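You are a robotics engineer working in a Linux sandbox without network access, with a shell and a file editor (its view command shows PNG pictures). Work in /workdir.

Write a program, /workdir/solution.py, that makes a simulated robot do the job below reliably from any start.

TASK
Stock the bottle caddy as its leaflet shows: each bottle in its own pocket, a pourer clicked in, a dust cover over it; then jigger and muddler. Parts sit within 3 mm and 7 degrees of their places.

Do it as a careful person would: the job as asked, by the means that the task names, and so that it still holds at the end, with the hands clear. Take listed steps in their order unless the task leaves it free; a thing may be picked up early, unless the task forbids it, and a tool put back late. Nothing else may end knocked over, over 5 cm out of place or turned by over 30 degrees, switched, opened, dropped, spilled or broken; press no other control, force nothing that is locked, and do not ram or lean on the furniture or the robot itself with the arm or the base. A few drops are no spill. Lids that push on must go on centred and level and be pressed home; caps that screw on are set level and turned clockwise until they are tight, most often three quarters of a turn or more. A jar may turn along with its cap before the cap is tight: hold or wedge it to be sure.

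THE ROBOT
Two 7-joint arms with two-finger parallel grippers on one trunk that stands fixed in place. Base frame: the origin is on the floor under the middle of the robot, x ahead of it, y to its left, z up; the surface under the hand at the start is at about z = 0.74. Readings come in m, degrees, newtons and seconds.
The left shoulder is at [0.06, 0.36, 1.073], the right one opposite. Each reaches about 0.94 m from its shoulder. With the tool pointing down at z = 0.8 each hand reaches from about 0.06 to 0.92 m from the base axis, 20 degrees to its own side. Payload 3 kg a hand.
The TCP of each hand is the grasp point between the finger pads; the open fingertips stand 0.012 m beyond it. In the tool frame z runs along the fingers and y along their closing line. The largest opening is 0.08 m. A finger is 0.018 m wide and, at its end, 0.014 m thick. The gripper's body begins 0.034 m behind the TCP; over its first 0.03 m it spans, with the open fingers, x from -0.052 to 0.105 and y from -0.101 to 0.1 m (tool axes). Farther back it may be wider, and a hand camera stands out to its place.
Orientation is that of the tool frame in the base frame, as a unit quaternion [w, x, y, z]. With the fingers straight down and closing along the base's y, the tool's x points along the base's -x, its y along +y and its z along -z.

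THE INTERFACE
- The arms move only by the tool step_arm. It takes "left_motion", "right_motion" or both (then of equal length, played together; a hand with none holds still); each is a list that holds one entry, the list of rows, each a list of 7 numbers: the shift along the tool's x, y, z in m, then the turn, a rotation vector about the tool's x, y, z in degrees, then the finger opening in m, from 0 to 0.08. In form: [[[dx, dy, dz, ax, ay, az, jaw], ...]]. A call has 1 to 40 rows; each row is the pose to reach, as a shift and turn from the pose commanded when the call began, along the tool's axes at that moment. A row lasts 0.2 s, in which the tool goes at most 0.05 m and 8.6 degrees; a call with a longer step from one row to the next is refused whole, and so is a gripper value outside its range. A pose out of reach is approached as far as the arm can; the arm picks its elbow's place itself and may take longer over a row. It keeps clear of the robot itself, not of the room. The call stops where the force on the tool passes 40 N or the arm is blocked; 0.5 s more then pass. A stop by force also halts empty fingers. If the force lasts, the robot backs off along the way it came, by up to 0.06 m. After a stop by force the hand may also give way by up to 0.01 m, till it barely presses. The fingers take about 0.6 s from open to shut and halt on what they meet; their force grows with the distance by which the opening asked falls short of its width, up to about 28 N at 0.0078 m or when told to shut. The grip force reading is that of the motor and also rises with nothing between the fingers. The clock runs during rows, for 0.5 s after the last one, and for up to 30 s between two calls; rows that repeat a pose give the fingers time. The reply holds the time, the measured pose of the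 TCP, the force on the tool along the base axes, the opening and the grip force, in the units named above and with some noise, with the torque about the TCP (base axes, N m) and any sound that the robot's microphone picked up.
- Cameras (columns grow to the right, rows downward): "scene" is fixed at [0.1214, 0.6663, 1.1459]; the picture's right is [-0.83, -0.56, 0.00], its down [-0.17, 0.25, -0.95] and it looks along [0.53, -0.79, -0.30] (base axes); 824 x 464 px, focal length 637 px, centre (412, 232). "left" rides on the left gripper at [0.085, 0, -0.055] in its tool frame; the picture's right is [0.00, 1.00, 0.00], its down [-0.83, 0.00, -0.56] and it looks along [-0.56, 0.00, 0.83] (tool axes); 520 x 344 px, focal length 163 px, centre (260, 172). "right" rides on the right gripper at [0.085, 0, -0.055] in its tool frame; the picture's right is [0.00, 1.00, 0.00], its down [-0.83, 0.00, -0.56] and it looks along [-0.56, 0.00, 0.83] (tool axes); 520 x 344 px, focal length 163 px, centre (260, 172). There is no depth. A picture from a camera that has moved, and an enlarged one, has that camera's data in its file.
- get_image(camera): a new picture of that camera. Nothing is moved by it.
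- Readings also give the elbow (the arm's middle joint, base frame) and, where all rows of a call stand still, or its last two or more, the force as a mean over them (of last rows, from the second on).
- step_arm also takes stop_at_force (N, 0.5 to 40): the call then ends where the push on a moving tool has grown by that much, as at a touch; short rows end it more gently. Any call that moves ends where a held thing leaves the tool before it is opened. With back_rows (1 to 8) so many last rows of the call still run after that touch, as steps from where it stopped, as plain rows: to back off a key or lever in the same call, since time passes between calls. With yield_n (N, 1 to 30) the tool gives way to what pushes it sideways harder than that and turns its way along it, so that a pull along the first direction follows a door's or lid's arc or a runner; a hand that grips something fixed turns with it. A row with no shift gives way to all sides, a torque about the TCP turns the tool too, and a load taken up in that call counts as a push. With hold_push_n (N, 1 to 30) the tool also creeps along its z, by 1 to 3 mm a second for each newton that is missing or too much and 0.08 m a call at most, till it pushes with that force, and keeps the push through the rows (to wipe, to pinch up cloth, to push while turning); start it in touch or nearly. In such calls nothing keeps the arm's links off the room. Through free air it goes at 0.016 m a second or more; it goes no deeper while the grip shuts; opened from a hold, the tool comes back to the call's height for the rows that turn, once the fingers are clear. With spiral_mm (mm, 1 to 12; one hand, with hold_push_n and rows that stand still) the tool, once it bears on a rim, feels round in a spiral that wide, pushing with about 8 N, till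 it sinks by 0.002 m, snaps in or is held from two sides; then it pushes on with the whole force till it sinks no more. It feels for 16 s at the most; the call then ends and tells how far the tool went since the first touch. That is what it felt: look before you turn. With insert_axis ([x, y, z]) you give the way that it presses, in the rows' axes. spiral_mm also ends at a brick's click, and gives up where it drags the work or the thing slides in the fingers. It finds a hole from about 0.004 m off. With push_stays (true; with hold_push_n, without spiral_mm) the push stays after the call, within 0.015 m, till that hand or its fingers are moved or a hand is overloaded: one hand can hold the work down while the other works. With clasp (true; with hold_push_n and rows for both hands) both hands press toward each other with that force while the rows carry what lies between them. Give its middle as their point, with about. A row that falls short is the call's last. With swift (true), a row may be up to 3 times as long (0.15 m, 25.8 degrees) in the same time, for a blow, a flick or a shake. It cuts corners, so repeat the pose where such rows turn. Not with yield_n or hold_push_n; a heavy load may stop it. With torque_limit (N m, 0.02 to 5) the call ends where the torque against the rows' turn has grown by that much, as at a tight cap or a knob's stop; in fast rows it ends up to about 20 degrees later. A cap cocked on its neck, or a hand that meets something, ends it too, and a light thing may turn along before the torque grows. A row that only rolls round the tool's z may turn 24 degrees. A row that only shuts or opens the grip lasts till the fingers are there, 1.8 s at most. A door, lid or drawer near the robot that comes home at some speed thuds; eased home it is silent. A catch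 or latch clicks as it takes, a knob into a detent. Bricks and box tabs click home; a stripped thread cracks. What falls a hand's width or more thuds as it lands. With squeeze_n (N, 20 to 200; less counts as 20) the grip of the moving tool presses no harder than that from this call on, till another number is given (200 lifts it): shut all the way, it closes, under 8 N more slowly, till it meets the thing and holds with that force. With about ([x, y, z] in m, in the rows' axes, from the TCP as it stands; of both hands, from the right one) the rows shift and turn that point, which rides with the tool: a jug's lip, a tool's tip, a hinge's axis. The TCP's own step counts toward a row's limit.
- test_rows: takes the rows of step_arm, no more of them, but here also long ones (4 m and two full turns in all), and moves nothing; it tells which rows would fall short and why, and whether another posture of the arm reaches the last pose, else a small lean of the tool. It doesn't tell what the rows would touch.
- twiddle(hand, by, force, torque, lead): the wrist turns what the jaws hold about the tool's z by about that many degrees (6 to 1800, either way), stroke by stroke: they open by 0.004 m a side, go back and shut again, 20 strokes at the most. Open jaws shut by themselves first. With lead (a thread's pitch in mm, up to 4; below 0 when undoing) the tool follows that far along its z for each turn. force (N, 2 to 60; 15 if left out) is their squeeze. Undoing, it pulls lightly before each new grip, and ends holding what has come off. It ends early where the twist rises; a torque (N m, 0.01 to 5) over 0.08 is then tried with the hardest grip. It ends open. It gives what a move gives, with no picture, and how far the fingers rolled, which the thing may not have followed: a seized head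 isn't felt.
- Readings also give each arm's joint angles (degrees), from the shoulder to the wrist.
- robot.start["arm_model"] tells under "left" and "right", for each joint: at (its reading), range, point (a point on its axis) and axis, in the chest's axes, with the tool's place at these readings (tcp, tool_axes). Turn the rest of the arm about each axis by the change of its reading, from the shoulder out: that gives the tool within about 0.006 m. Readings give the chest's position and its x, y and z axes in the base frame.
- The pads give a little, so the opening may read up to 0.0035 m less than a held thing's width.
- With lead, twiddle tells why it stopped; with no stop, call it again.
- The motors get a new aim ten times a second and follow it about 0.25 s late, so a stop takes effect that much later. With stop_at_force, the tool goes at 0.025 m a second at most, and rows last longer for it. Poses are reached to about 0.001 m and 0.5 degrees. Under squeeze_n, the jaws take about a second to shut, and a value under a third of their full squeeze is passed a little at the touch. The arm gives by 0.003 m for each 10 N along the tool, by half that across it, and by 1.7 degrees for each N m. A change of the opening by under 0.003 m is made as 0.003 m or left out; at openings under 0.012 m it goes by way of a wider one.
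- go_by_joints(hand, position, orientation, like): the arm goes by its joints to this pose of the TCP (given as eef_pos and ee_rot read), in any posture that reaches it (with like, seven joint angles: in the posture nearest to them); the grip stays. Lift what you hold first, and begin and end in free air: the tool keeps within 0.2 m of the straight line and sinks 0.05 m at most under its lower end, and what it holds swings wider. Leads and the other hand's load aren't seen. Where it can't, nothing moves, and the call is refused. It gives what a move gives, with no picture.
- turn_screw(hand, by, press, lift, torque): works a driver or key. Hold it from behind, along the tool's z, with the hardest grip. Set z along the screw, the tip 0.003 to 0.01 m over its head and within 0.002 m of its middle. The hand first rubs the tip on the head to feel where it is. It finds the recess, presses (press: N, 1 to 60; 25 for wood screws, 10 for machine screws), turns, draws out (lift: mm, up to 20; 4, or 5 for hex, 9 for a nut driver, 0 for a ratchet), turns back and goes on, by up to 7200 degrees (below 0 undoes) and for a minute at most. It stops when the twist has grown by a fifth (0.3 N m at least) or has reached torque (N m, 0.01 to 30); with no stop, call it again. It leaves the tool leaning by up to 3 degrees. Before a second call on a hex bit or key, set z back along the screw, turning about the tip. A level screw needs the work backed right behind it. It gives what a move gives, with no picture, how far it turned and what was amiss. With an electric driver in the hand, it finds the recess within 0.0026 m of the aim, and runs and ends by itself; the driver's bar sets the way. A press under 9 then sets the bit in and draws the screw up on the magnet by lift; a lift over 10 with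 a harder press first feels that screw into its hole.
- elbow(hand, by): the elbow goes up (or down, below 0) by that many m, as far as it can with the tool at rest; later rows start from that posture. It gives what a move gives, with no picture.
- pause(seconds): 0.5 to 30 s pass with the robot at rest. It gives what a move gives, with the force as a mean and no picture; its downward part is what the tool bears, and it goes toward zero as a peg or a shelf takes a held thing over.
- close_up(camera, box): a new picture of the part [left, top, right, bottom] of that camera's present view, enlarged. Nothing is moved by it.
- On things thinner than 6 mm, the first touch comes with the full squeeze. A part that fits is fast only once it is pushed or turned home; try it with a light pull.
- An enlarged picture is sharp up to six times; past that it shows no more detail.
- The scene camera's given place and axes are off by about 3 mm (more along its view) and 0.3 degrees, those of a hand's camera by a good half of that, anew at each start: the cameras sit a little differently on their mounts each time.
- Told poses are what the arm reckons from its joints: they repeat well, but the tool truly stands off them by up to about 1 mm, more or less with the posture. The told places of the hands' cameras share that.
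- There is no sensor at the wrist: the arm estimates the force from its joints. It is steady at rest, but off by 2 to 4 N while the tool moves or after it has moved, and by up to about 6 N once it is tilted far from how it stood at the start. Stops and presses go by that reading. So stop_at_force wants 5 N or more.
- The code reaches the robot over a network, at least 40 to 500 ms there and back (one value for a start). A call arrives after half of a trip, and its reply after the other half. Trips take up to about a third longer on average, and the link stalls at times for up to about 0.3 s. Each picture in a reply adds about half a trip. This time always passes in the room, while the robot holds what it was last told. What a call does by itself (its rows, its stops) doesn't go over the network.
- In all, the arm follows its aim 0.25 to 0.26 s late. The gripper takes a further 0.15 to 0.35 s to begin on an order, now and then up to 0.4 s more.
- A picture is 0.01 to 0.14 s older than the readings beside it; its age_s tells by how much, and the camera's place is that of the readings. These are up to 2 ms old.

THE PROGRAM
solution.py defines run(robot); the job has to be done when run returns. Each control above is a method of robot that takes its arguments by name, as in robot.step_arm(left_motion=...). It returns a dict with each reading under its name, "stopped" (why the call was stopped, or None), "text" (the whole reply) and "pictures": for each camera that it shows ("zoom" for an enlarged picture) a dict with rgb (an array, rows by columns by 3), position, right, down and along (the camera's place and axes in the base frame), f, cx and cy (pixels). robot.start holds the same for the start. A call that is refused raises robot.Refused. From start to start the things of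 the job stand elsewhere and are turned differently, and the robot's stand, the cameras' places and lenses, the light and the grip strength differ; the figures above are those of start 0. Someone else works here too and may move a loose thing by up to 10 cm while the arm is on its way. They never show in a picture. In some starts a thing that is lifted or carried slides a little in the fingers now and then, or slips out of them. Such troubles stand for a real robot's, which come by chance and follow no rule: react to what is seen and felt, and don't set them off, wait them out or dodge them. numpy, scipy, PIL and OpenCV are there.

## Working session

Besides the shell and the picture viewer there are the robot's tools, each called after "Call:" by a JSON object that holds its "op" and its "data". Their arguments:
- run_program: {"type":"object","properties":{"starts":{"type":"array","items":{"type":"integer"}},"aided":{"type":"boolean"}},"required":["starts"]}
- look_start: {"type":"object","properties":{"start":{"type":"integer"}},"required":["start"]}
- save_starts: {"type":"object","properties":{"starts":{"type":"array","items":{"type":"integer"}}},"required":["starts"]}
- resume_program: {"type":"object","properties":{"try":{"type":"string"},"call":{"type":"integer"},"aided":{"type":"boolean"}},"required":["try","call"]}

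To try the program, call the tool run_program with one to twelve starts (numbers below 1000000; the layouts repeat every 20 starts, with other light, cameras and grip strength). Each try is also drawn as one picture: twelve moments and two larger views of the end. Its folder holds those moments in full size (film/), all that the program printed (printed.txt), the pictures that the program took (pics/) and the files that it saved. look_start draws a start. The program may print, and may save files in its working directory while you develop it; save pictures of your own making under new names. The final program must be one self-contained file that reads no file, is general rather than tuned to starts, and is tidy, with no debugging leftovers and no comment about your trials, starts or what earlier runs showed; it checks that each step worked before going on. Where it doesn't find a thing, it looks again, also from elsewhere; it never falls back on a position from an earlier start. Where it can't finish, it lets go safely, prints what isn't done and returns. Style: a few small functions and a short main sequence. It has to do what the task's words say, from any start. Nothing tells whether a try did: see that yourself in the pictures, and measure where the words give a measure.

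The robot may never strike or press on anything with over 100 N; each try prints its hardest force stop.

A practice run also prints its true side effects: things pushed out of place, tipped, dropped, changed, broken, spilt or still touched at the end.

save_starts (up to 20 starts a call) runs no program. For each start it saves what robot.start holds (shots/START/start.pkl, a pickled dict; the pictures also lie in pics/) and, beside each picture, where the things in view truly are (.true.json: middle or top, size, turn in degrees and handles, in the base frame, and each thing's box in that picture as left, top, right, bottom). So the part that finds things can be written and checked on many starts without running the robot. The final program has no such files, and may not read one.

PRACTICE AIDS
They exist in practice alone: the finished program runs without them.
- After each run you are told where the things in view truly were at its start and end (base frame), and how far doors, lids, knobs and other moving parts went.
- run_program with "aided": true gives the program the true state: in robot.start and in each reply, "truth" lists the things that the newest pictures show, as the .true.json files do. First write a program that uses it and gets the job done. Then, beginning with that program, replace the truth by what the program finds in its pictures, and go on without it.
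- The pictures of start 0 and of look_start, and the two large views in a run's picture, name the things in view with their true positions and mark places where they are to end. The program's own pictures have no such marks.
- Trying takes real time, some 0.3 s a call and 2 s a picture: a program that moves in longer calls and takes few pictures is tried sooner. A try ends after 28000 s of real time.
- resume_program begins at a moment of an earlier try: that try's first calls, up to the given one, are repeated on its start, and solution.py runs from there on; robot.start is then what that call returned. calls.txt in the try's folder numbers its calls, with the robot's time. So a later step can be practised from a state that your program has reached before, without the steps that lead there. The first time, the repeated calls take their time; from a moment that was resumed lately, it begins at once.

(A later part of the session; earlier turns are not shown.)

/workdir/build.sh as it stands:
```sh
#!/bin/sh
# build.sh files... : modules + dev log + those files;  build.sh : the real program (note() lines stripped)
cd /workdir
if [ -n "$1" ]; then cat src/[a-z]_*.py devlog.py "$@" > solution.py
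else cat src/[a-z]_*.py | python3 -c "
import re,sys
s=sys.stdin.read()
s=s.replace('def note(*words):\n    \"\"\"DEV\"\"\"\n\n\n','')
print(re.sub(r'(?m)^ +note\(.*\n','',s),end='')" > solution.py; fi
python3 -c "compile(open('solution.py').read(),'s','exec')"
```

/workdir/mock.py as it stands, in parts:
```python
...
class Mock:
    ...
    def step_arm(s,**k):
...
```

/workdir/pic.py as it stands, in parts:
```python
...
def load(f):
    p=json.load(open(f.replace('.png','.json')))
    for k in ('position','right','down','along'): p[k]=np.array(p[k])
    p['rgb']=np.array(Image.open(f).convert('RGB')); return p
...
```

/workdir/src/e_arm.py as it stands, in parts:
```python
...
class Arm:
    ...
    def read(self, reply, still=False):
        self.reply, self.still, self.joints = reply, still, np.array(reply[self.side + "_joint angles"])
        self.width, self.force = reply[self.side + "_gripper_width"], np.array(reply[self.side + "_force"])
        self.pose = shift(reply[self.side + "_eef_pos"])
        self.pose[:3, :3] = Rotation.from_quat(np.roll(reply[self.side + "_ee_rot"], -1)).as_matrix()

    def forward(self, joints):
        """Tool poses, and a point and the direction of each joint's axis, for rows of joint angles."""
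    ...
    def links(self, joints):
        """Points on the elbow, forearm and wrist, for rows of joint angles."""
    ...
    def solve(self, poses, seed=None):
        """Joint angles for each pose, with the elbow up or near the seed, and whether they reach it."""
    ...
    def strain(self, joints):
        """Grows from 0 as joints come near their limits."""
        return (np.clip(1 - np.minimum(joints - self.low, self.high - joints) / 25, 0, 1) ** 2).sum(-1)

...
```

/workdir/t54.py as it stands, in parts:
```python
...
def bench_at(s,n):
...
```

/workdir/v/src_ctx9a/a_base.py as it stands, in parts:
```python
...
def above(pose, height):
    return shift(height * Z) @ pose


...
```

```bash
cd /workdir/src; cat c_sight.py g_survey.py; cat ../devlog.py ../devrun.py
```

```text
# ---------------------------------------------------------------- finding things in pictures

COLOURS = {  # ranges of log(red / green), log(blue / green) and log(brightness)
    "red": ((0.7, 3), (-1.1, -0.1), (3, 6)),
    "brown": ((0.35, 1.05), (-1, -0.2), (0, 3.7)),
    "yellow": ((0.13, 0.45), (-4, -1.2), (3.4, 6)),
    "blue": ((-3, -0.1), (0.15, 3), (2.5, 6)),
    "brass": ((0.15, 0.9), (-4, -0.9), (2.8, 6)),
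    "wood": ((0.16, 0.4), (-1.1, -0.4), (3.7, 6)),
    "beech": ((0.35, 0.52), (-1.5, -0.85), (3.4, 6)),
    "dark": ((0.05, 0.55), (-0.55, -0.05), (0, 3.8)),
    "black": ((-0.02, 0.21), (-0.36, -0.04), (0, 3.4)),
    "white": ((-0.05, 0.15), (-0.3, 0), (4.7, 6)),
    "light": ((-0.1, 0.35), (-1, 0.1), (3.7, 6)),
    "cream": ((0, 0.16), (-0.42, -0.13), (3.5, 6)),
    "any": ((-9, 9), (-9, 9), (0, 9)),
}
GREY = np.array([0.06, -0.17, 0])  # the table's colour
HINT, FAIR, SURE = 0.06, 0.08, 0.15  # the scores from which a thing may be there, a large one is there, any one is there
ALIKE = 0.12  # the least likeness at which a close picture shows a thing
DIPS = {0: 1, 16: 0.92, -8: 0.85}  # the angles by which a lying pourer may dip its spout, and how readily each is believed


def sample(image, pixels):
    """The image's values at pixel places, zero outside it."""
    flat = (pixels.reshape(-1, 2) - 0.5).astype(np.float32)
    padded = np.pad(flat, ((0, -len(flat) % 512), (0, 0))).reshape(-1, 512, 2)
    values = cv2.remap(image, padded, None, cv2.INTER_LINEAR)
    return values.reshape(-1, *image.shape[2:])[:len(flat)].reshape(*pixels.shape[:-1], *image.shape[2:])


def edge_field(rgb):
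    """Thin ridges along all edges, about 1 high; their two parts tell the doubled angle of the edge's normal."""
    image = cv2.GaussianBlur(rgb.astype(np.float32), (0, 0), 1)
    gx, gy = cv2.Scharr(image, -1, 1, 0), cv2.Scharr(image, -1, 0, 1)
    xx, yy, xy = dot(gx, gx), dot(gy, gy), dot(gx, gy)
    strength = np.sqrt(xx + yy) + 1e-6
    peak = cv2.dilate(strength, np.ones((3, 3)))
    rise = peak - cv2.erode(strength, np.ones((7, 7)))
    gain = (strength / peak) ** 6 * (rise / peak) ** 2 * rise ** 2 / (rise ** 2 + (3 * np.percentile(strength, 30)) ** 2)
    return np.dstack([xx - yy, 2 * xy]) * (gain / strength ** 2)[..., None]


class Camera:
    """How a camera truly sits on its mount, and its colour cast."""

    def __init__(self):
        self.mount, self.cast = np.eye(4), np.zeros(3)


class View:
    """One picture, with what is worked out from it."""

    def __init__(self, picture, camera):
        self.camera, self.rgb, self.f = camera, picture["rgb"], picture["f"]
        self.centre, self.size = np.array([picture["cx"], picture["cy"]]), self.rgb.shape[1::-1]
        self.told = np.r_[np.array([picture[key] for key in ("right", "down", "along", "position")]).T, [[0, 0, 0, 1]]]
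        self.edges = edge_field(self.rgb)
        self.soft_edges = 2 * cv2.GaussianBlur(self.edges, (0, 0), 1.6)
        red, green, blue = np.log(cv2.GaussianBlur(self.rgb, (0, 0), 0.8) + np.float32(6)).transpose(2, 0, 1)
        self.tones = np.dstack([red - green, blue - green, (red + green + blue) / 3])

    @property
    def pose(self):
        return self.told @ self.camera.mount

    def pixels(self, points):
        """Where points in the camera's frame show, and whether that is inside the picture."""
        pixels = self.centre + self.f * points[..., :2] / np.maximum(points[..., 2:], 0.01)
        return pixels, ((pixels > 2) & (pixels < np.subtract(self.size, 2))).all(-1)

    def project(self, points):
        return self.pixels((points - self.pose[:3, 3]) @ self.pose[:3, :3])

    def tones_at(self, points):
        pixels, inside = self.project(points)
        return sample(self.tones, pixels) - self.camera.cast, inside

    def balance(self, points):
        """Corrects the camera's colour cast by points that lie mostly on the bare table."""
        tones, inside = self.tones_at(points)
        self.camera.cast += (np.median(tones[inside], 0) - GREY) * (1, 1, 0)

    def takes_in(self, middles, radius):
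        """Whether any of a ball round each of these points is in the picture."""
        local, half = (middles - self.pose[:3, 3]) @ self.pose[:3, :3], np.divide(self.size, 2)
        return (abs(self.pixels(local)[0] - half) < half + self.f * radius / np.maximum(local[:, 2:], 0.01)).all(1)

    def outline(self, shape, poses):
        """The shape's edges at these poses: points in the camera's frame, pixels, normals, lengths in pixels."""
        local = inv(self.pose) @ poses
        points, tangents, shown = shape.outline(inv(local)[:, :3, 3])
        pixels, inside = self.pixels(apply(local, points))
        along = self.pixels(apply(local, points + tangents))[0] - pixels
        return apply(local, points), pixels, unit(along)[..., ::-1] * (1, -1), length(along) * (shown & inside)


def edge_match(field, pixels, normals):
    x, y = np.moveaxis(normals, -1, 0)
    return np.clip(dot(sample(field, pixels), np.stack([x * x - y * y, 2 * x * y], -1)), -1, 1)


def edge_evidence(view, shape, poses):
    _, pixels, normals, spans = view.outline(shape, poses)
    return dot(spans, edge_match(view.soft_edges, pixels, normals)) / 30, spans.sum(-1) / 30


def colour_evidence(view, shape, poses):
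    tones, inside = view.tones_at(apply(poses, np.array([point for point, _ in shape.spots])))
    excess = (tones - np.clip(tones, *np.transpose([COLOURS[name] for _, name in shape.spots], (2, 0, 1)))) / (0.07, 0.12, 0.2)
    return dot(inside, np.exp(-dot(excess, excess))), inside.sum(-1)


def agreement(evidence, shape, poses, views):
    """The share of the shape's outline or colours that the pictures bear out at each pose."""
    tally, cloud = np.zeros((2, len(poses))), shape.cloud()
    middles, radius = apply(poses, cloud.mean(0)[None])[:, 0], length(cloud - cloud.mean(0)).max()
    for view in views:
        near = np.flatnonzero(view.takes_in(middles, radius))
        for start in range(0, len(near), 1000):
            part = near[start:start + 1000]
            tally[:, part] += evidence(view, shape, poses[part])
    return tally[0] / (tally[1] + 1)


def score(shape, pose, views):
    edges, colours = (agreement(evidence, shape, pose[None], views)[0] for evidence in (edge_evidence, colour_evidence))
    return edges * np.sqrt(colours)


def likeness(shape, pose, views):
    """Like the score, but by the outline alone: close up, the hand's shadow changes colours."""
    return agreement(edge_evidence, shape, pose[None], views)[0]


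def best_fit(shape, poses, views, freedom):
    """Fits a shape from each of some poses, and gives the best likeness and its pose."""
    fits = [fit(shape, pose, views, freedom, 0.002) for pose in poses]
    return max(((likeness(shape, pose, views), pose) for pose in fits), key=lambda match: match[0])


def likeliest(shape, poses, views, count=3):
    """The few poses at which the outline matches best."""
    poses = poses.reshape(-1, 4, 4)
    return poses[np.argsort(-agreement(edge_evidence, shape, poses, views))[:count]]


def search(shape, poses, views, count=1, keep=25000):
    """The best matches of a shape near the given poses, best first: score and fitted pose."""
    poses = poses.reshape(-1, 4, 4)
    colours = agreement(colour_evidence, shape, poses, views)
    best = np.argsort(-colours)[:min(keep, (colours >= 0.35 * colours.max()).sum())]
    poses, found = poses[best], []
    values = agreement(edge_evidence, shape.sketch(), poses, views) * np.sqrt(colours[best])
    middles = apply(poses, shape.cloud().mean(0)[None])[:, 0]
    while len(found) < count + 3 and values.max() > 0:
        best = np.argmax(values)
        pose = fit(shape, poses[best], views, resting(shape, poses[best]))
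        found.append((score(shape, pose, views), pose))
        values[length(middles - middles[best]) < 0.03] = 0
    return sorted(found, key=lambda match: -match[0])[:count]


def fit(shape, pose, views, freedom, reach=0.003, calibrate=False):
    """Draws the shape's outline onto the edges that lie within about `reach` of it.

    Each row of freedom is a likely step (shift, turn in radians) in the shape's frame.
    With calibrate, the mount of the views' camera is fitted too."""
    mount = np.diag([0.002] * 3 + [0.003] * 3)[:6 * calibrate]
    gone = np.zeros(len(freedom) + len(mount))
    views = [view for view in views if view.outline(shape, pose[None])[3].any()] or views[:1]
    for spread in np.geomspace(reach, 0.0002, 10):
        weight, pull = np.eye(len(gone)), -gone
        for view in views:
            points, pixels, normals, spans = (part[0] for part in view.outline(shape, pose[None]))
            points, pixels, normals, spans = (part[spans > 0] for part in (points, pixels, normals, spans))
            if not len(points):
                continue
            scale = view.f / points[:, 2:]
            blur = np.maximum(spread * scale, 1)
            offsets = np.linspace(-2.5, 2.5, 41) * blur
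            match = edge_match(view.edges, pixels[:, None] + offsets[..., None] * normals[:, None], normals[:, None])
            match = np.maximum(match, 0) ** 2 * np.exp(-0.5 * (offsets / blur) ** 2)
            trust = match.max(1) * np.minimum(spans, 8) / 8 / blur[:, 0] ** 2
            push = scale * np.c_[normals, -dot(normals, points[:, :2]) / points[:, 2]]
            local = inv(view.pose) @ pose
            effect = np.c_[np.c_[push @ local[:3, :3], np.cross(points - local[:3, 3], push) @ local[:3, :3]] @ freedom.T,
                           -np.c_[push, np.cross(points, push)] @ mount.T]
            weight = weight + effect.T * trust @ effect
            pull = pull + effect.T * trust @ (dot(match, offsets) / (match.sum(1) + 1e-9))
        step = np.linalg.solve(weight, pull)
        gone += step
        pose = pose @ twist(step[:len(freedom)] @ freedom)
        views[0].camera.mount = views[0].camera.mount @ twist(step[len(freedom):] @ mount)
    return pose


def twist(step):
    return shift(step[:3]) @ turn(step[3:], np.degrees(1))


def freedom(frame, shifts, turns):
    """Likely steps along (mm) and about (degrees) the axes of a frame that is given in the shape's own."""
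    axes = frame[:3, :3].T
    steps = np.block([[axes, np.zeros((3, 3))], [np.cross(frame[:3, 3], axes), axes]])
    return steps * np.r_[np.divide(shifts, 1000), np.radians(turns)][:, None]


def level_frame(pose, point):
    """An upright frame at a point of a lying thing, with its x along the thing."""
    return shift(apply(pose, [point])[0]) @ turn(Z, np.degrees(np.arctan2(pose[1, 2], pose[0, 2])))


def resting(shape, pose):
    """The freedom of a thing that stands or lies on a level surface."""
    if abs(pose[2, 2]) > 0.7:
        return freedom(np.eye(4), (4, 4, 0), (0, 0, 4))
    return freedom(inv(pose) @ level_frame(pose, shape.cloud().mean(0)), (4, 4, 0.7), (0, 0, 4))


def dipped(pose, dip):
    """The pose of a lying pourer that has rocked on its collar."""
    return level_frame(pose, 0.03 * Z) @ turn(Y, 90 + dip) @ shift(-0.03 * Z)


def fit_pourer(pose, views):
    """Finds how a lying pourer dips and where its spout is bent to: likeness, pose and shape."""
    fits, roll = [], freedom(np.eye(4), (0, 0, 0), (0, 0, 15))
    for (dip, trust), spin in itertools.product(DIPS.items(), SPINS[::3]):
        start, shape = dipped(pose, dip), SHAPES["spout"].turned(spin)
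        value, rolled = best_fit(shape, [start], views, np.r_[resting(shape, start), roll])
        upright = nearest_spin(rolled, start)
        fits.append((value * trust, upright, shape.turned(inv(upright) @ rolled)))
    return max(fits, key=lambda match: match[0])


def locate(thing, views):
    """Corrects the pose of a thing that close pictures show within a centimetre of it; gives the likeness, or else 0."""
    shape, steps, pivot = SHAPES[thing.kind], np.arange(-0.01, 0.011, 0.002), shift(thing.middle())
    turns = turn(Z, [0] if thing.stands() else np.arange(-16, 17, 4))
    poses = shift(grid(steps, steps, 0).reshape(-1, 1, 3)) @ pivot @ turns @ inv(pivot) @ thing.pose
    value, pose = best_fit(shape, likeliest(shape, poses, views), views, resting(shape, thing.pose))
    if thing.kind == "pourer":
        value, pose, shape = fit_pourer(pose, views)
    note("spot", thing, value, pose)
    if value < ALIKE * (1.15 if thing.kind == "pourer" else 1.4):
        return 0
    thing.pose, thing.shape = pose, shape
    return value

# ---------------------------------------------------------------- the survey of the table

STOCK = {"cover": 4, "banana": 1, "curacao": 1, "cacao": 1, "jigger": 1, "muddler": 1, "pourer": 4, "rum": 1}
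OVERVIEWS = {"left": shift(0.45, 0.33, 1.2) @ DOWN, "right": shift(0.45, -0.25, 1.2) @ DOWN}
STATIONS = {  # where the hands take pictures: offset from the caddy, and turn about the vertical
    "right": [(-0.14, -0.26, 0.3, 0), (0, -0.18, 0.3, 0), (-0.14, -0.05, 0.32, 0),
              (-0.05, 0, 0.23, -75), (-0.05, 0, 0.23, 75), (-0.05, -0.05, 0.23, 150)],
    "left": [(-0.14, 0.3, 0.32, 0), (0, 0.3, 0.32, 0), (-0.14, 0.1, 0.32, 0), (-0.1, 0.12, 0.23, -75), (-0.1, 0.12, 0.23, 75)],
}


class Bench:
    """The robot's arms and all that they know to be on the table."""

    def __init__(self, robot):
        self.robot, self.arms, self.things = robot, [Arm(robot, side) for side in STATIONS], []
        self.random, self.calibrated, self.in_doubt = np.random.default_rng(0), False, True
        self.tried = []  # the tool poses of earlier grasps

    def other(self, arm):
        return self.arms[arm is self.arms[0]]

    def all(self, kind):
        return [thing for thing in self.things if thing.kind == kind]

    def one(self, kind):
        if not self.all(kind):
            raise Missing(f"the {kind} is not to be seen")
        return self.all(kind)[0]

    def loose(self):
        return [thing for thing in self.things if thing.kind in STOCK and not thing.stocked]

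    def doubts(self, poses):
        """An extra cost for tool poses like those that were tried before."""
        return sum(4 * (length(poses[:, :3, 3] - pose[:3, 3]) < 0.01) * (abs(poses - pose).max((1, 2)) < 0.2) for pose in self.tried)

    def space(self, arm=None, *without):
        """The room as an arm finds it while the other one waits."""
        solids = [solid for thing in self.things if thing not in without for solid in thing.solids()]
        return Space(solids + (self.other(arm).berth_solids if arm else []))

    def move(self, thing, pose):
        """Notes a thing's new pose; what is stocked goes with the caddy."""
        for carried in self.things:
            if thing.kind == "caddy" and carried.stocked:
                carried.pose = pose @ inv(thing.pose) @ carried.pose
        thing.pose = pose

    @property
    def corner(self):
        """Where the back wall and the right wall meet."""
        return self.one("table").pose[:2, 3] + (0.55, -0.02) if self.all("table") else (2, -1)


def find_fixture(bench, kind, views, places, turns, **options):
< truncated lines 307-328 >
...(5, 3))) @ OVERVIEWS[arm.side])
        views.append(arm.look())
    places = grid(np.arange(0.35, 1, 0.005), np.arange(-0.45, 0.3, 0.005))
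    find_fixture(bench, "caddy", views, places, np.arange(-15, 16, 3), keep=2000)
    x, y = bench.one("caddy").pose[:2, 3]
    for view in views:
        view.balance(grid(x + np.arange(-0.22, 0.1, 0.01), y + np.arange(-0.35, 0.45, 0.01)))
    for kind, offset in (("leaflet", 0), ("other leaflet", 0.7)):
        places = grid(x + np.arange(0.04, 0.22, 0.005), y + offset + np.arange(-0.2, 0.2, 0.005))
        find_fixture(bench, kind, views, places, np.arange(-8, 9, 2))
    if not bench.calibrated:
        find_table(bench, views, (x - 0.23, y - 0.425), 0.13, 0.175)


def tour(bench, arm):
    """Enlarged pictures of the table from several sides; those of the empty caddy tell how the camera sits."""
    caddy, views, of_caddy = bench.one("caddy"), [], []
    origin = shift(caddy.pose[:3, 3])
    tiles = [apply(origin, np.array(rectangle(270, 330, 20, x, y)) / 1000) for x in (-155, 100) for y in (-290, 0, 290)]
    for *offset, yaw in STATIONS[arm.side][:3 if bench.calibrated else None]:
        station = origin @ shift(offset + bench.random.uniform(-0.01, 0.01, 3)) @ turn(Z, yaw) @ DOWN
        if go(bench, arm, shift(np.outer(np.arange(0, 0.4, 0.05), arm.berth[:3, 3] - station[:3, 3])) @ station):
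            nearby = [tile for tile in tiles if length(tile.mean(0) - arm.pose[:3, 3]) < 0.44]
            views += [arm.look(tile) for tile in nearby if arm.sees(tile.mean(0), arm.pose)]
            if abs(offset[1]) < 0.2:
                of_caddy.append(arm.look(caddy.cloud()))
    if of_caddy:
        bench.move(caddy, fit(caddy.shape, caddy.pose, of_caddy, resting(caddy.shape, caddy.pose), 0.006, not bench.calibrated))
    return views


def lying(kind, step=15):
    """Poses of a thing lying with its middle over the origin."""
    cloud = SHAPES[kind].cloud()
    radius, middle = length(cloud[:, :2]).max(), cloud[:, 2].max() / 2
    return turn(Z, np.arange(0, 360, step)) @ shift(-middle, 0, radius) @ turn(Y, 90)


def end_over_end(kind):
    return shift(SHAPES[kind].cloud()[:, 2].max() * Z) @ turn(X, 180)


def attitudes(kind, fallen):
    """The poses in which a thing rests over the origin, at first or after a fall. A cover looks alike both ways up."""
    if kind == "pourer":
        return np.array([dipped(pose, dip) for pose in lying(kind) for dip in DIPS if dip >= 0])
    return np.array([np.eye(4)] + [*lying(kind)] * fallen + [end_over_end(kind)] * (fallen and kind == "jigger"))


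def near(points, middle, reach):
    return length((points - middle)[..., :2]) < reach


def floor_places(bench, step=0.004):
    """Where on the table, the block and the caddy's plate another thing could be."""
    (front, right), y = bench.one("table").pose[:2, 3], bench.one("caddy").pose[1, 3]
    places = grid(front + np.arange(0.003, 0.53, step), np.arange(right + 0.008, y + 0.48, step)).reshape(-1, 3)
    places[:, 2] = bench.space().heights(places)[:, 0]
    return places[places[:, 2] < TABLE + 0.017]


def missing(bench, kind):
    clicked = [thing for thing in bench.all("spout") if thing.stocked and kind == "pourer"]
    return STOCK[kind] - len(bench.all(kind) + clicked)


def candidates(bench, kind, views, middle, reach, fallen, refuted=(), count=1):
    """The things of a kind, not yet known, that may be within some reach of a place, with their scores."""
    stands = [apply(block.pose, [np.divide(MUDDLER_STAND, 1000)]) for block in bench.all("block") if kind == "muddler"]
    places = np.concatenate([floor_places(bench), *stands])
    places = places[near(places, middle, reach)]
    for thing in [*bench.loose(), *refuted]:
        places = places[~near(places, thing.middle(), 0.022)]
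    matches = search(SHAPES[kind], shift(places[:, None]) @ attitudes(kind, fallen), views, count) if len(places) else []
    note(kind, [(round(v, 2), p[:3, 3].round(3)) for v, p in matches])
    return {Thing(kind, pose): value for value, pose in matches if value > HINT}


def inspect(bench, thing):
    """Looks at a doubtful thing from above all that may stand near it. It is found there or close by, or else forgotten."""
    reach = max(0.035, 0 if thing.stands() else thing.shape.cloud()[:, 2].max() / 2.2)
    try:
        views = two_views(bench, [surroundings(thing.cloud(), reach - 0.01)], TABLE + 0.22)
    except Trouble:
        views = []
    bench.things.remove(thing)
    rivals = [thing, *candidates(bench, thing.kind, views, thing.middle(), reach, True)] if views else []
    values = [locate(rival, views) * (1.1 if rival is thing else 1) for rival in rivals]
    if any(values):
        bench.things.append(rivals[np.argmax(values)])
    return any(values)


def take_stock(bench, views, middle, reach, sure=SURE):
    """Finds the missing things within some reach of a place, at first only as they should stand."""
    refuted = []
    for fallen in (False, False, True, True):
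        doubtful = []
        for kind in STOCK:
            if missing(bench, kind):
                found = candidates(bench, kind, views, middle, reach, fallen, refuted, missing(bench, kind))
                bench.things += found
                doubtful += [thing for thing, value in found.items() if value < sure or fallen]
        refuted += [thing for thing in doubtful if not inspect(bench, thing)]


def survey(bench):
    """Looks at the whole table: for the things that are known again, then for those that are missing."""
    overview(bench)
    views = [view for arm in bench.arms for view in tour(bench, arm)]
    if not bench.calibrated:
        find_table(bench, views, bench.one("table").pose[:, 3], 0.02, 0.06)
    others = copy.copy(bench)
    others.things = [thing for thing in bench.things if thing not in bench.loose() + bench.all("block")]
    places = floor_places(others)
    find_fixture(bench, "block", views, places[places[:, 2] < TABLE + 0.001], np.arange(-24, 25, 4), keep=1500)
    for thing in bench.loose():
        shape = SHAPES[thing.kind]
        pose = fit(shape, thing.pose, views, resting(shape, thing.pose))
        note("again", thing, score(shape, pose, views))
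        if score(shape, pose, views) > SURE:
            thing.pose = pose
        else:
            inspect(bench, thing)
    take_stock(bench, views, np.zeros(3), np.inf)
    bench.calibrated, bench.in_doubt = True, False


def two_views(bench, clouds, height):
    """Pictures of some clouds of points from two sides, with the tool at some height, by the arm that gets there best."""
    points = np.concatenate(clouds)
    top = np.r_[points.mean(0)[:2], points[:, 2].max()]
    stands = shift(np.r_[top[:2], height] + [(0, 0, 0), (-0.04, 0, 0.04), (-0.12, 0, 0.06)])
    poses = (stands[:, None, None] @ SPINS[:, None] @ turn(Y, [0, -30]) @ DOWN).reshape(-1, 4, 4)
    alike, far, pairs = 4 * (poses[:, :3, 1] @ poses[:, :3, 1].T) ** 2, 40 * length(poses[:, :3, 3] - stands[0, :3, 3]), []
    for arm in bench.arms:
        space, sights = bench.space(arm), np.linspace(top, (poses @ arm.lens.told)[:, :3, 3], 30, axis=1)[:, 1:]
        costs, joints = rate(arm, space, poses, arm.width, rise=0.03, margin=-1)
        costs += far + 4 * (space.intrusions(sights)[:, 1] > 0) + [0 if arm.sees(points.mean(0), pose) else 9 for pose in poses]
        firsts = costs + abs(joints - arm.joints).max(1) / 100
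        costs = firsts[:, None] + costs + alike + abs(joints[:, None] - joints).max(2) / 100
        pair = list(np.unravel_index(np.argmin(costs), costs.shape))
        pairs.append((costs.min(), arm, poses[pair], joints[pair]))
    cost, arm, poses, joints = min(pairs, key=lambda pair: pair[0])
    if not np.isfinite(cost):
        raise Trouble("no way to have a close look")
    views = []
    for pose, posture in zip(poses, joints):
        travel(bench, arm, pose, posture)
        views += [arm.look(cloud) for cloud in clouds]
    return views


def look_around(bench, middle):
    """Enlarged pictures of a piece of the table."""
    quarters = [np.array(rectangle(150, 150, 30, x, y)) / 1000 for x in (-65, 65) for y in (-65, 65)]
    return two_views(bench, np.add(quarters, (*middle[:2], TABLE)), TABLE + 0.27)


def seek(bench, thing):
    """Looks for a thing round the place that it has left."""
    views, count = look_around(bench, thing.middle()), len(bench.things)
    bench.things.remove(thing)
    take_stock(bench, views, thing.middle(), 0.14)
    if len(bench.things) < count:
        raise Lost(f"the {thing.kind} is gone")


def comb(bench, kinds):
    """Goes over the table piece by piece, from the block on, for as long as a thing of these kinds is missing."""
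    pieces = grid(bench.one("table").pose[0, 3] + np.array([0.09, 0.26, 0.42]), bench.corner[1] + np.arange(0.12, 0.9, 0.18))
    start = apply(bench.one("caddy").pose, [(0.07, -0.27, 0)])[0]
    for middle in sorted(pieces.reshape(-1, 3), key=lambda middle: length(middle - start)):
        if any(missing(bench, kind) for kind in kinds) and near(floor_places(bench), middle, 0.1).mean() > 0.01:
            with contextlib.suppress(Trouble):
                take_stock(bench, look_around(bench, middle), middle, 0.14, np.inf)
np.set_printoptions(precision=4,suppress=True,linewidth=200)
def log(*a):
    with open('log.txt','a') as f: print(*a,file=f)
def extra(r): return [l for l in r['text'].split('\n') if not l.startswith(('left_','right_','chest','clock')) and 'joints allow' not in l]
def perr(A,B): return '%.1fmm %.2fdeg'%(1000*length(A[:3,3]-B[:3,3]),np.degrees(Rotation.from_matrix(A[:3,:3].T@B[:3,:3]).magnitude()))
import pickle,time
SHOTS=[]; TAG=['']
_look=Arm.look
def _logged_look(self,*a,**k):
    v=_look(self,*a,**k)
    ok,png=cv2.imencode('.png',v.rgb)
    with open('views.pkl','ab') as f: pickle.dump(dict(side=self.side,tag=TAG[0],eef=self.pose,told=v.told,f=v.f,centre=v.centre,png=png,width=self.width,mount=self.camera.mount,clock=self.reply['clock'],truth=SPY.truth,n=SPY.n,load=self.load and (self.load.kind,self.hold,self.load.shape.edges,self.load.shape.limbs)),f)
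    return v
Arm.look=_logged_look
import traceback,resource
def peak(): return resource.getrusage(resource.RUSAGE_SELF).ru_maxrss//1024
NAMES={'white rum bottle':'rum','cacao liqueur bottle':'cacao','banana liqueur bottle':'banana','blue curacao bottle':'curacao','dust cover':'cover','brass jigger':'jigger','beech muddler':'muddler','bottle caddy':'caddy','pourer':'pourer','pourer drying block':'block'}
class Spy:
    def __init__(s,robot): s.r=robot; s.start=robot.start; s.Refused=robot.Refused; s.truth=[]; s.n=0; s.known={}; s.like=0; s.clock=0
    def __getattr__(s,name):
        f=getattr(s.r,name)
        def call(**k):
            s.n+=1
            try: r=f(**k)
            except s.Refused as e: log('  REFUSED',s.n,name,e,s.like); raise
            s.truth=r.get('truth') or s.truth; s.clock=r.get('clock',s.clock)
            heard=[l for l in r.get('text','').split('\n') if 'heard' in l]
            if (r.get('stopped') and 'stop_at_force' not in k) or heard: log('  !',s.n,name,str(r.get('stopped') or '')[:150 if 'stop_at_force' not in k else 0],*heard)
            s.last=r
            if r.get('truth'): s.watch(r['truth'])
            return r
        return call
    def watch(s,truth):
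        # log things that show up where none of that name was before (and are not near a hand)
        for t in truth:
            if t['name']=='cream charger': continue
            c=np.array(t['centre']); old=s.known.setdefault(t['name'],[])
            d=min([length(c-o) for o in old],default=9)
            if d>.0015:
                held=any(a.load and NAMES.get(t['name'])==a.load.kind and length(np.array(s.last.get(a.side+'_eef_pos',a.pose[:3,3]))-c)<.1 for a in BENCH[0].arms)
                if held and c[2]<.765: old.append(c)
                if not held:
                    if len(old)>=(4 if t['name'] in('pourer','dust cover') else 1) and not(c[2]>.79 and t.get('tilt',0)<3 and length((c-BENCH[0].one('caddy').pose[:3,3])[:2])<.13): log('  MOVED',s.n,t['name'],c,'by %.0f'%(d*1000),'tilt',t.get('tilt',0))
                    old.append(c)
BENCH=[None]; _init=Bench.__init__
def _binit(b,r): BENCH[0]=b; _init(b,r)
Bench.__init__=_binit
def vs(kind,pose):
    kind={'spout':'pourer'}.get(kind,kind)
    c=apply(pose,[(0,0,{'caddy':.025,'pourer':.037}.get(kind,SHAPES[kind].cloud()[:,2].max()/2))])[0]
    tr=[t for t in SPY.truth if NAMES.get(t['name'])==kind]
    if not tr: return '@%.3f,%.3f,%.3f tilt%.1f'%(*c,angle(pose[:3,2],Z))
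    t=min(tr,key=lambda t:length(c-t['centre']))
    return 'e[%.1f %.1f %.1f] tilt%.1f/%s'%(*(c-t['centre'])*1000,angle(pose[:3,2],Z),t.get('tilt',0))+(' yaw%.0f/%.0f'%(np.degrees(np.arctan2(pose[1,0],pose[0,0])),t['yaw']) if kind=='pourer' else '')
def note(what,*a):
    if what=='swing': SPY.like=(a[0].joints.round(0),a[1].round(0)); return
    TAG[0]=what
    if what=='plan':
        w=a[0]; T=w.thing.pose@w.grasp
        log('#%d t%.0f %s'%(SPY.n,SPY.clock,'STOCK' if a[1] else 'SHIFT>%.2f,%.2f'%tuple(w.goal[:2,3])),w.thing.kind,w.thing.pose[:2,3].round(3),w.arm.side,'cost%.1f w%.0f%s tilt%.0f'%(w.cost,w.grip.width*1000,['','+','++'][ROUGH_GRIPS['pourer'].index(w.grip)%3] if w.grip in ROUGH_GRIPS['pourer'] else '',angle(T[:3,2],-Z)))
    elif what in('spot','recaddy','spout'): log('   ',what,'%.2f'%a[1],vs(a[0].kind,a[2]) if a[2] is not None else '')
    elif what=='load':
        d=inv(a[0].pose)@a[2]@inv(a[0].hold); d[:3,3]=(inv(a[0].pose)@a[2]-a[0].hold)[:3]@np.r_[inv(a[0].hold)[:3,3],1]
        log('    load %.2f'%a[1],vs(a[0].load.kind,a[2]),'slid',(d[:3,3]*1000).round(1),Rotation.from_matrix(d[:3,:3]).as_rotvec(degrees=True).round(1))
    elif what in('lower','press'):
        if what=='press' or a[0].reply['stopped'] or abs(a[0].pose[2,3]-a[1][2,3])>.002: log('   ',what,'%.1f'%(1000*(a[0].pose[2,3]-a[1][2,3])),'F',a[0].force.round(0),'stop' if a[0].reply['stopped'] else '')
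    elif what=='closed': log('    closed %.1f/%.0f'%(a[0]*1000,a[1]*1000))
    elif what=='again':
        if a[1]<SURE: log('    again %.2f'%a[1],a[0].kind,vs(a[0].kind,a[0].pose))
    elif what=='trouble': log('trouble',SPY.n,repr(a[0])[:200])
    elif what in SHAPES:
        log('  see',what,*([float(v) for v,_ in a[0]] if isinstance(a[0],list) else a),'MB',peak())
    else: log('   ',what,*[round(float(x),1) if isinstance(x,float) else x for x in a])
_run=run
def run(robot):
    global SPY
    SPY=Spy(robot); t0=time.time()
    try: _run(SPY)
    except Exception: log('EXC',*[l.strip()[:150] for l in traceback.format_exc().split('\n') if l.strip() and '^^' not in l and '~~' not in l][-7:])
    log('END calls',SPY.n,'clock',SPY.clock,'real %.0f'%(time.time()-t0),'MB',peak())
_inspect=inspect
def inspect(bench,thing):
    log('  inspect',SPY.n,thing.kind,thing.middle().round(3)); r=_inspect(bench,thing)
    if not r: log('  refuted',thing.kind)
    return r
```

```bash
cd /workdir; ls runs | tail -20; ls runs/036_start263; sed -n 370,430p runs/036_start263/calls.txt | cut -c1-220
```

```text
032_start234
033_start234
034_start171
034_start222
034_start229
034_start234
034_start239
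034_start243
035_start240
035_start244
035_start246
035_start250
035_start252
035_start253
036_start261
036_start263
036_start265
036_start267
036_start268
036_start273
calls.txt
film
film.png
log.txt
pics
printed.txt
solution.py
views.pkl
370 651.3 s go_by_joints
371 653.1 s go_by_joints
372 654.5 s step_arm
373 657.0 s step_arm
374 658.2 s pause
375 658.4 s close_up
376 661.9 s step_arm
377 663.1 s pause
378 663.3 s close_up
379 664.9 s step_arm
380 667.8 s step_arm
381 669.4 s step_arm
382 671.5 s step_arm
383 675.3 s step_arm
384 677.0 s pause
385 679.2 s step_arm
386 680.5 s go_by_joints
387 682.0 s step_arm
388 686.9 s step_arm
389 689.9 s step_arm
390 691.1 s step_arm
391 692.4 s step_arm
392 694.1 s step_arm
393 698.8 s pause
394 699.0 s close_up
395 702.5 s step_arm
396 703.7 s pause
397 703.9 s close_up
398 706.3 s pause
399 708.9 s step_arm
400 710.6 s pause
401 712.2 s pause
402 714.8 s step_arm
403 716.5 s pause
404 718.1 s pause
405 720.0 s step_arm
406 721.7 s pause
407 723.4 s pause
408 725.9 s step_arm
409 727.6 s pause
410 729.3 s pause
411 731.2 s step_arm
412 732.9 s pause
413 734.5 s pause
414 737.0 s step_arm
415 738.7 s pause
416 740.4 s pause
417 742.2 s step_arm
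418 743.9 s pause
419 745.6 s pause
420 747.7 s step_arm
421 749.9 s go_by_joints
422 751.5 s pause
423 753.2 s pause
424 754.8 s step_arm
425 755.7 s step_arm
426 757.6 s go_by_joints
427 759.3 s pause
428 761.0 s pause
429 762.5 s step_arm
430 763.4 s step_arm
```

```bash
cd /workdir; grep -n "" runs/036_start263/log.txt | sed -n '/#36[0-9]/,+70p' | cut -c1-230 | head -90; cat t54.py
```

```text
76:#368 t639 SHIFT>0.67,0.13 pourer [ 0.494 -0.486] right cost13.2 w39 tilt15
77:    spot 0.24 e[-1.5 0.2 1.3] tilt90.0/90 yaw3/-177
78:    closed 36.6/39
79:  ! 383 step_arm stopped in row 8 (right hand): the arm was blocked (forearm on something outside); the commanded pose is now the measured one
80:trouble 383 Trouble('the right arm was stopped on its way: stopped in row 8 (right hand): the arm was blocked (forearm on something outside); the commanded pose is now the measured one')
81:    spot 0.24 e[-1.8 0.4 0.7] tilt90.0/90 yaw-177/93
82:  ! 399 step_arm stopped in row 5 (right hand): the arm was blocked (forearm on something outside); the commanded pose is now the measured one
83:trouble 399 Trouble('the right arm was stopped on its way: stopped in row 5 (right hand): the arm was blocked (forearm on something outside); the commanded pose is now the measured one')
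84:  ! 402 step_arm stopped in row 2 (right hand): the arm was blocked (forearm on something outside); the commanded pose is now the measured one
85:trouble 402 Trouble('the right arm was stopped on its way: stopped in row 2 (right hand): the arm was blocked (forearm on something outside); the commanded pose is now the measured one')
86:  ! 405 step_arm stopped in row 3 (right hand): the arm was blocked (forearm on something outside); the commanded pose is now the measured one
87:trouble 405 Trouble('the right arm was stopped on its way: stopped in row 3 (right hand): the arm was blocked (forearm on something outside); the commanded pose is now the measured one')
88:  ! 408 step_arm stopped in row 2 (right hand): the arm was blocked (forearm on something outside); the commanded pose is now the measured one
89:trouble 408 Trouble('the right arm was stopped on its way: stopped in row 2 (right hand): the arm was blocked (forearm on something outside); the commanded pose is now the measured one')
90:  ! 411 step_arm stopped in row 3 (right hand): the arm was blocked (forearm on something outside); the commanded pose is now the measured one
91:trouble 411 Trouble('the right arm was stopped on its way: stopped in row 3 (right hand): the arm was blocked (forearm on something outside); the commanded pose is now the measured one')
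92:  ! 414 step_arm stopped in row 2 (right hand): the arm was blocked (forearm on something outside); the commanded pose is now the measured one
93:trouble 414 Trouble('the right arm was stopped on its way: stopped in row 2 (right hand): the arm was blocked (forearm on something outside); the commanded pose is now the measured one')
94:  ! 417 step_arm stopped in row 2 (right hand): the arm was blocked (forearm on something outside); the commanded pose is now the measured one
95:trouble 417 Trouble('the right arm was stopped on its way: stopped in row 2 (right hand): the arm was blocked (forearm on something outside); the commanded pose is now the measured one')
96:  ! 421 go_by_joints stopped (right hand): the arm was blocked; the commanded pose is now the measured one
97:trouble 421 Trouble('the right arm was stopped on its way: stopped (right hand): the arm was blocked; the commanded pose is now the measured one')
98:  ! 426 go_by_joints stopped (right hand): the arm was blocked; the commanded pose is now the measured one
99:trouble 426 Trouble('the right arm was stopped on its way: stopped (right hand): the arm was blocked; the commanded pose is now the measured one')
100:  see caddy 0.21 [ 0.655 -0.108] MB 551
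101:  see leaflet 0.32 [ 0.747 -0.11 ] MB 551
102:  see other leaflet 0.43 [0.749 0.606] MB 551
103:  see block 0.31 [ 0.571 -0.386] MB 551
104:#473 t809 SHIFT>0.61,0.13 pourer [ 0.494 -0.485] right cost16.7 w39+ tilt45
105:    spot 0.28 e[-1.6 0.2 0.6] tilt90.0/90 yaw-176/93
106:    closed 36.0/39
107:    lower 2.8 F [-3. -4.  4.] 
108:  MOVED 499 pourer [0.669 0.121 0.753] by 37 tilt 90
109:    spot 0.01 e[-17.2 30.7 -0.5] tilt90.0/90 yaw-123/130
110:  see pourer 0.23 MB 551
111:#519 t905 STOCK pourer [0.639 0.098] left cost3.7 w25 tilt15
112:    spot 0.36 e[0.1 -0.1 -0.4] tilt90.0/90 yaw40/130
113:    closed 23.9/25
114:    load 0.29 e[-0.4 0.5 -1.9] tilt0.2/2 yaw0/4 slid [ 0.2 -0.   0.3] [-0.  0.  0.]
115:    recaddy 0.14 e[0.0 1.3 0.0] tilt0.0/0
116:    spout 0.30 e[-0.6 -0.2 -0.1] tilt0.0/0 yaw12/11
117:    pinch right 0.0 -104.1 -104.1
118:    closed 7.7/8
119:    spout 0.30 e[-0.0 -0.3 -0.2] tilt0.0/0 yaw-94/-93
120:    pinch right 0.0 1.9 1.9
121:    closed 7.7/8
122:  ! 581 step_arm  heard: snap
123:    press -5.1 F [-1. -2.  2.] stop
124:    spout 0.29 e[-0.2 0.3 -0.4] tilt0.0/0 yaw-91/-91
125:#591 t1034 SHIFT>0.68,0.15 pourer [ 0.615 -0.401] right cost17.9 w9 tilt15
126:    spot 0.25 e[-1.3 0.7 2.3] tilt90.0/90 yaw113/113
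127:    closed 7.4/9
128:    lower 2.5 F [-4. -2.  6.] 
129:    spot 0.23 e[0.7 -0.2 1.5] tilt90.0/90 yaw-179/92
130:#619 t1099 STOCK pourer [0.677 0.158] right cost2.7 w25 tilt30
131:    spot 0.28 e[0.6 0.2 1.4] tilt90.0/90 yaw-178/92
132:    closed 23.9/25
133:    load 0.22 e[-0.7 -0.9 0.0] tilt0.2/0 yaw45/-125 slid [-0.1 -0.1 -0.3] [ 0.  0. -0.]
134:    recaddy 0.25 e[0.5 1.2 0.0] tilt0.0/0
135:    spout 0.28 e[-0.6 0.2 0.3] tilt0.0/0 yaw-121/-120
136:    pinch right 0.0 30.4 30.4
137:    closed 7.7/8
138:    spout 0.25 e[-0.5 0.5 -0.3] tilt0.0/0 yaw-90/-89
139:    pinch right 0.0 -1.2 -1.2
140:    closed 7.7/8
141:  ! 680 step_arm  heard: snap
142:    press -4.7 F [-1. -1.  3.] stop
143:    spout 0.25 e[-0.2 0.1 -0.2] tilt0.0/0 yaw-91/-90
144:#690 t1217 STOCK cover [ 0.758 -0.418] right cost0.9 w32 tilt0
145:    spot 0.45 e[-0.3 -0.4 -0.3] tilt0.0/0
146:    closed 31.9/32
"""t54.py start n : rebuild the bench from the truth at call n, lying things fitted from the views"""
import sys,time; __name__='x'; exec(open('epi.py').read())
def bench_at(s,n):
    R=[r for r in records(last(s)) if r['n']<=n]; b=Bench(FakeRobot(s))
    b.things=[Thing(k,P) for k,P in pickle.load(open(f'v/things{s%20}.pkl','rb')) if k in('table','leaflet','other leaflet','caddy','block')]
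    T=[]
    for r in R[::-1][:60]:
        for t in r['truth']:
            k=KIND.get(t['name'])
            if k in STOCK and t['centre'][2]>.7 and sum(o['name']==t['name'] for o in T)<STOCK[k] and not any(o['name']==t['name'] and length(np.subtract(o['centre'],t['centre']))<.02 for o in T): T.append(t)
    V=[mkview(r) for r in R[-40:]]
    for t in T:
        k=KIND[t['name']]; th=Thing('spout' if k=='pourer' and t['centre'][2]>.9 else k,pose_of(t)); th.stocked=t['centre'][2]>.83; th.t=t; b.things.append(th)
        if 30<t.get('tilt',0)<150:
            L=lying(k,5); L=shift(np.array(t['centre'])-apply(L[0],[SHAPES[k].cloud()[:,2].max()/2*Z])[0])@L
            val,th.pose=search(th.shape,L,V)[0]; print('lying',k,round(val,2),th.middle().round(3),th.pose[:3,2].round(2))
    b.arms[0].set_berth(max(b.corner[1]+.17,-.5)); return b,R
def show(W): return [(round(w.cost,1),w.arm.side[0],round(w.grasp[2,3]*1000),round(angle(w.grasp[:3,2],-Z)),[x.kind for x in w.blockers]) for w in W]
if len(sys.argv)>2:
  for s,n in zip(sys.argv[1::2],sys.argv[2::2]):
    b,R=bench_at(int(s),int(n)); print(s,'front',b.one('table').pose[:2,3].round(2),'caddy',b.one('caddy').pose[:2,3].round(2))
    for c in [t for t in b.loose() if not t.stands()]:
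        W=any_picks(b,c); print(c.kind,len(W),show(W[:14]))
        P=list(itertools.islice(free_places(b,c),8)); print(np.round(P,2)[:,:2].tolist())
        for p in P[:8]:
            w=plan(b,W,shift(p)) if W else None; print('  ',p[:2].round(2),w and show([w]),end='')
        print()
```

```bash
cd /workdir; cat > solution.py <<'EOF'
import numpy as np
from scipy.spatial.transform import Rotation as R
def show(r):
    print(np.round(r['right_eef_pos'],3), np.round(r['right_ee_rot'],3), r['right_joint angles'], r['right_elbow'], r['right_force'], r.get('stopped'))
def run(robot):
    r=robot.start; show(r); print('arm_model' in r)
    for k in range(8):
        M=R.from_quat(np.roll(r['right_ee_rot'],-1)).as_matrix()
        d=M.T@np.array([0,0,.03])
        r=robot.step_arm(right_motion=[[[*(d/2),0,0,0,0.0],[*d,0,0,0,0.0]]]); show(r)
        if r['stopped']: break
    for by in (0.05,-0.05):
        try: r=robot.elbow(hand='right',by=by); show(r); print(r['text'][-300:])
        except robot.Refused as e: print(e)
EOF
python3 - <<'EOF'
import pickle
f=open('runs/036_start263/views.pkl','rb')
while True:
    try: r=pickle.load(f)
    except EOFError: break
    if 370<r['n']<440: print(r['n'],r['side'],r['eef'].round(3).tolist())
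EOF
```

```text
375 right [[-0.496, 0.858, 0.134, 0.509], [0.829, 0.514, -0.222, -0.48], [-0.259, 0.001, -0.966, 0.862], [0.0, 0.0, 0.0, 1.0]]
378 right [[-0.496, 0.858, 0.134, 0.51], [0.829, 0.514, -0.222, -0.48], [-0.259, 0.001, -0.966, 0.802], [0.0, 0.0, 0.0, 1.0]]
394 right [[-0.499, 0.856, 0.137, 0.509], [0.826, 0.517, -0.225, -0.48], [-0.264, 0.001, -0.965, 0.802], [0.0, 0.0, 0.0, 1.0]]
397 right [[-0.499, 0.856, 0.137, 0.509], [0.826, 0.517, -0.225, -0.48], [-0.264, 0.001, -0.965, 0.862], [0.0, 0.0, 0.0, 1.0]]
435 left [[-1.0, -0.002, -0.002, 0.45], [-0.002, 1.0, -0.002, 0.336], [0.002, -0.002, -1.0, 1.191], [0.0, 0.0, 0.0, 1.0]]
439 right [[-1.0, -0.004, -0.002, 0.45], [-0.004, 1.0, 0.002, -0.24], [0.002, 0.002, -1.0, 1.215], [0.0, 0.0, 0.0, 1.0]]
```

Call:
{"op": "resume_program", "data": {"try": "036_start263", "call": 382}}

```text
start 263: the program ran to its end; ended at 681 s after 7 calls; force stops 0; side effects: bc pourer is still touched; picture: runs/037_start263/film.png
truly, at the start (base frame, m): bottle caddy middle [0.655, -0.107, 0.765], turned -91.0 degrees; white rum bottle middle [0.434, 0.075, 0.82], turned -137.0 degrees; dust cover middle [0.434, -0.339, 0.77], turned 152.0 degrees; cacao liqueur bottle middle [0.554, 0.102, 0.82], turned -93.0 degrees; dust cover middle [0.476, -0.202, 0.77], turned -38.0 degrees; banana liqueur bottle middle [0.667, 0.17, 0.82], turned -61.0 degrees; dust cover middle [0.42, -0.206, 0.77], turned -102.0 degrees; blue curacao bottle middle [0.513, -0.077, 0.82], turned 135.0 degrees; dust cover middle [0.759, -0.418, 0.77], turned 80.0 degrees; brass jigger middle [0.517, 0.196, 0.777], turned 156.0 degrees; beech muddler middle [0.63, -0.376, 0.817], turned -81.0 degrees; pourer middle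 [0.63, -0.436, 0.762], turned 113.0 degrees; pourer middle [0.423, -0.266, 0.752], turned 36.0 degrees; pourer middle [0.532, -0.484, 0.752], turned -177.0 degrees; pourer middle [0.531, -0.231, 0.752], turned 108.0 degrees; pourer drying block middle [0.571, -0.386, 0.76], turned -81.0 degrees
truly, at the end (base frame, m): bottle caddy middle [0.655, -0.107, 0.765], turned -91.0 degrees; white rum bottle middle [0.696, 0.003, 0.836], turned -139.0 degrees; dust cover middle [0.434, -0.339, 0.77], turned 152.0 degrees; cacao liqueur bottle middle [0.694, -0.071, 0.836], turned -34.0 degrees; dust cover middle [0.476, -0.202, 0.77], turned -38.0 degrees; banana liqueur bottle middle [0.691, -0.144, 0.836], turned 48.0 degrees; dust cover middle [0.42, -0.206, 0.77], turned -102.0 degrees; blue curacao bottle middle [0.69, -0.219, 0.836], turned 134.0 degrees; dust cover middle [0.759, -0.418, 0.77], turned 80.0 degrees; brass jigger middle [0.517, 0.196, 0.777], turned 156.0 degrees; beech muddler middle [0.63, -0.376, 0.817], turned -81.0 degrees; pourer middle [0.63, -0.436, 0.762], turned 113.0 degrees; pourer middle [0.694, -0.071, 0.931], turned -90.0 degrees; pourer middle [0.531, -0.484, 0.928], turned 82.0 degrees; pourer middle [0.696, 0.003, 0.931], turned -91.0 degrees; pourer drying block middle [0.571, -0.386, 0.76], turned -81.0 degrees
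[ 0.509 -0.478  0.802] [ 0.114  0.485  0.865 -0.064] [23.9, 22.5, -32.9, 149.2, 3.7, 2.4, 48.9] [0.2471, -0.326, 1.3391] [-0.6, -1.9, -0.6] None
True
[ 0.509 -0.479  0.833] [ 0.113  0.485  0.865 -0.063] [32.0, 17.5, -42.0, 150.4, 0.5, 6.9, 50.3] [0.2191, -0.3262, 1.3561] [1.4, -1.7, -2.3] None
[ 0.509 -0.479  0.863] [ 0.113  0.485  0.865 -0.063] [41.9, 12.4, -53.5, 150.9, -6.1, 11.7, 54.4] [0.1901, -0.332, 1.371] [-0.2, -1.5, -1.1] None
[ 0.509 -0.479  0.892] [ 0.114  0.485  0.865 -0.064] [54.9, 6.0, -68.5, 150.6, -17.2, 17.4, 61.7] [0.159, -0.3521, 1.3839] [-0.1, -2.5, -3.6] None
[ 0.509 -0.479  0.922] [ 0.114  0.485  0.865 -0.064] [57.2, -6.9, -73.0, 148.5, -38.3, 27.4, 75.6] [0.119, -0.414, 1.39] [-0.1, -2.5, -1.5] None
[ 0.509 -0.479  0.933] [ 0.114  0.483  0.866 -0.067] [49.3, -8.4, -64.7, 148.3, -38.7, 29.6, 75.5] [0.109, -0.4171, 1.3912] [0.9, -0.1, 1.1] stopped in row 2 (right hand): the arm was blocked (forearm on something outside); the commanded pose is now the measured one
[ 0.509 -0.479  0.933] [ 0.114  0.483  0.866 -0.067] [49.3, -8.4, -64.7, 148.3, -38.7, 29.6, 75.5] [0.109, -0.4171, 1.3912] [0.1, -1.3, 0.5] None
rce: 26.2
right_joint angles: [49.3, -8.4, -64.7, 148.3, -38.7, 29.6, 75.5]
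right_elbow: [0.109, -0.4171, 1.3912]
right hand out of reach, approached as far as the arm can: row 1
chest position: [0.0001, -0.0001, 1.0728]
chest axes: [[1.0, 0.0, 0.0], [0.0, 1.0, 0.0], [0.0, 0.0, 1.0]]
stops so far: 1
[ 0.509 -0.48   0.933] [ 0.114  0.484  0.865 -0.067] [49.2, -8.4, -64.6, 148.3, -38.7, 29.6, 75.5] [0.109, -0.4171, 1.3912] [-0.8, -0.2, -0.6] stopped (right hand): the arm was blocked (forearm on something outside); the commanded pose is now the measured one
row 1
the right forearm leant on something, up to 47 N
chest position: [0.0001, -0.0003, 1.0728]
chest axes: [[1.0, 0.0, 0.0], [0.0, 1.0, 0.0002], [0.0, -0.0002, 1.0]]
stops so far: 2
stopped (right hand): the arm was blocked (forearm on something outside); the commanded pose is now the measured one
```

```bash
cd /workdir; ./build.sh devrun.py; cat > t56.py <<'EOF'
import sys; sys.argv=sys.argv[:1]; exec(open('t54.py').read())
b,R=bench_at(263,378); arm=b.arms[0]
print('corner',b.corner,'low',arm.low,'high',arm.high)
Q=np.array([[23.9, 22.5, -32.9, 149.2, 3.7, 2.4, 48.9],[32.0, 17.5, -42.0, 150.4, 0.5, 6.9, 50.3],[41.9, 12.4, -53.5, 150.9, -6.1, 11.7, 54.4],[54.9, 6.0, -68.5, 150.6, -17.2, 17.4, 61.7],[57.2, -6.9, -73.0, 148.5, -38.3, 27.4, 75.6],[49.3, -8.4, -64.7, 148.3, -38.7, 29.6, 75.5]])
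T,P,A=arm.forward(Q); L=arm.links(Q)
for q,t,p,l in zip(Q,T,P,L): print(t[:3,3].round(3),'elbow',p[3].round(3),'wrist',p[4].round(3),p[5].round(3),'miny',l[np.argmin(l[:,1])].round(3),'strain',arm.strain(q).round(2))
q=Q[:1]
for h in np.arange(0,.3,.03):
    q,ok=arm.solve(above(T[0],h)[None],q); l=arm.links(q)[0]; print(round(h,2),q[0].round(0),ok,l[np.argmin(l[:,1])].round(3))
EOF
python3 t56.py; grep -n "swing\|REFUSED" runs/036_start263/log.txt | head
```

```text
Traceback (most recent call last):
  File "/workdir/t56.py", line 2, in <module>
    b,R=bench_at(263,378); arm=b.arms[0]
        ~~~~~~~~^^^^^^^^^
  File "<string>", line 4, in bench_at
  File "<string>", line 73, in records
FileNotFoundError: [Errno 2] No such file or directory: '/workdir/runs/037_start263/views.pkl'
```

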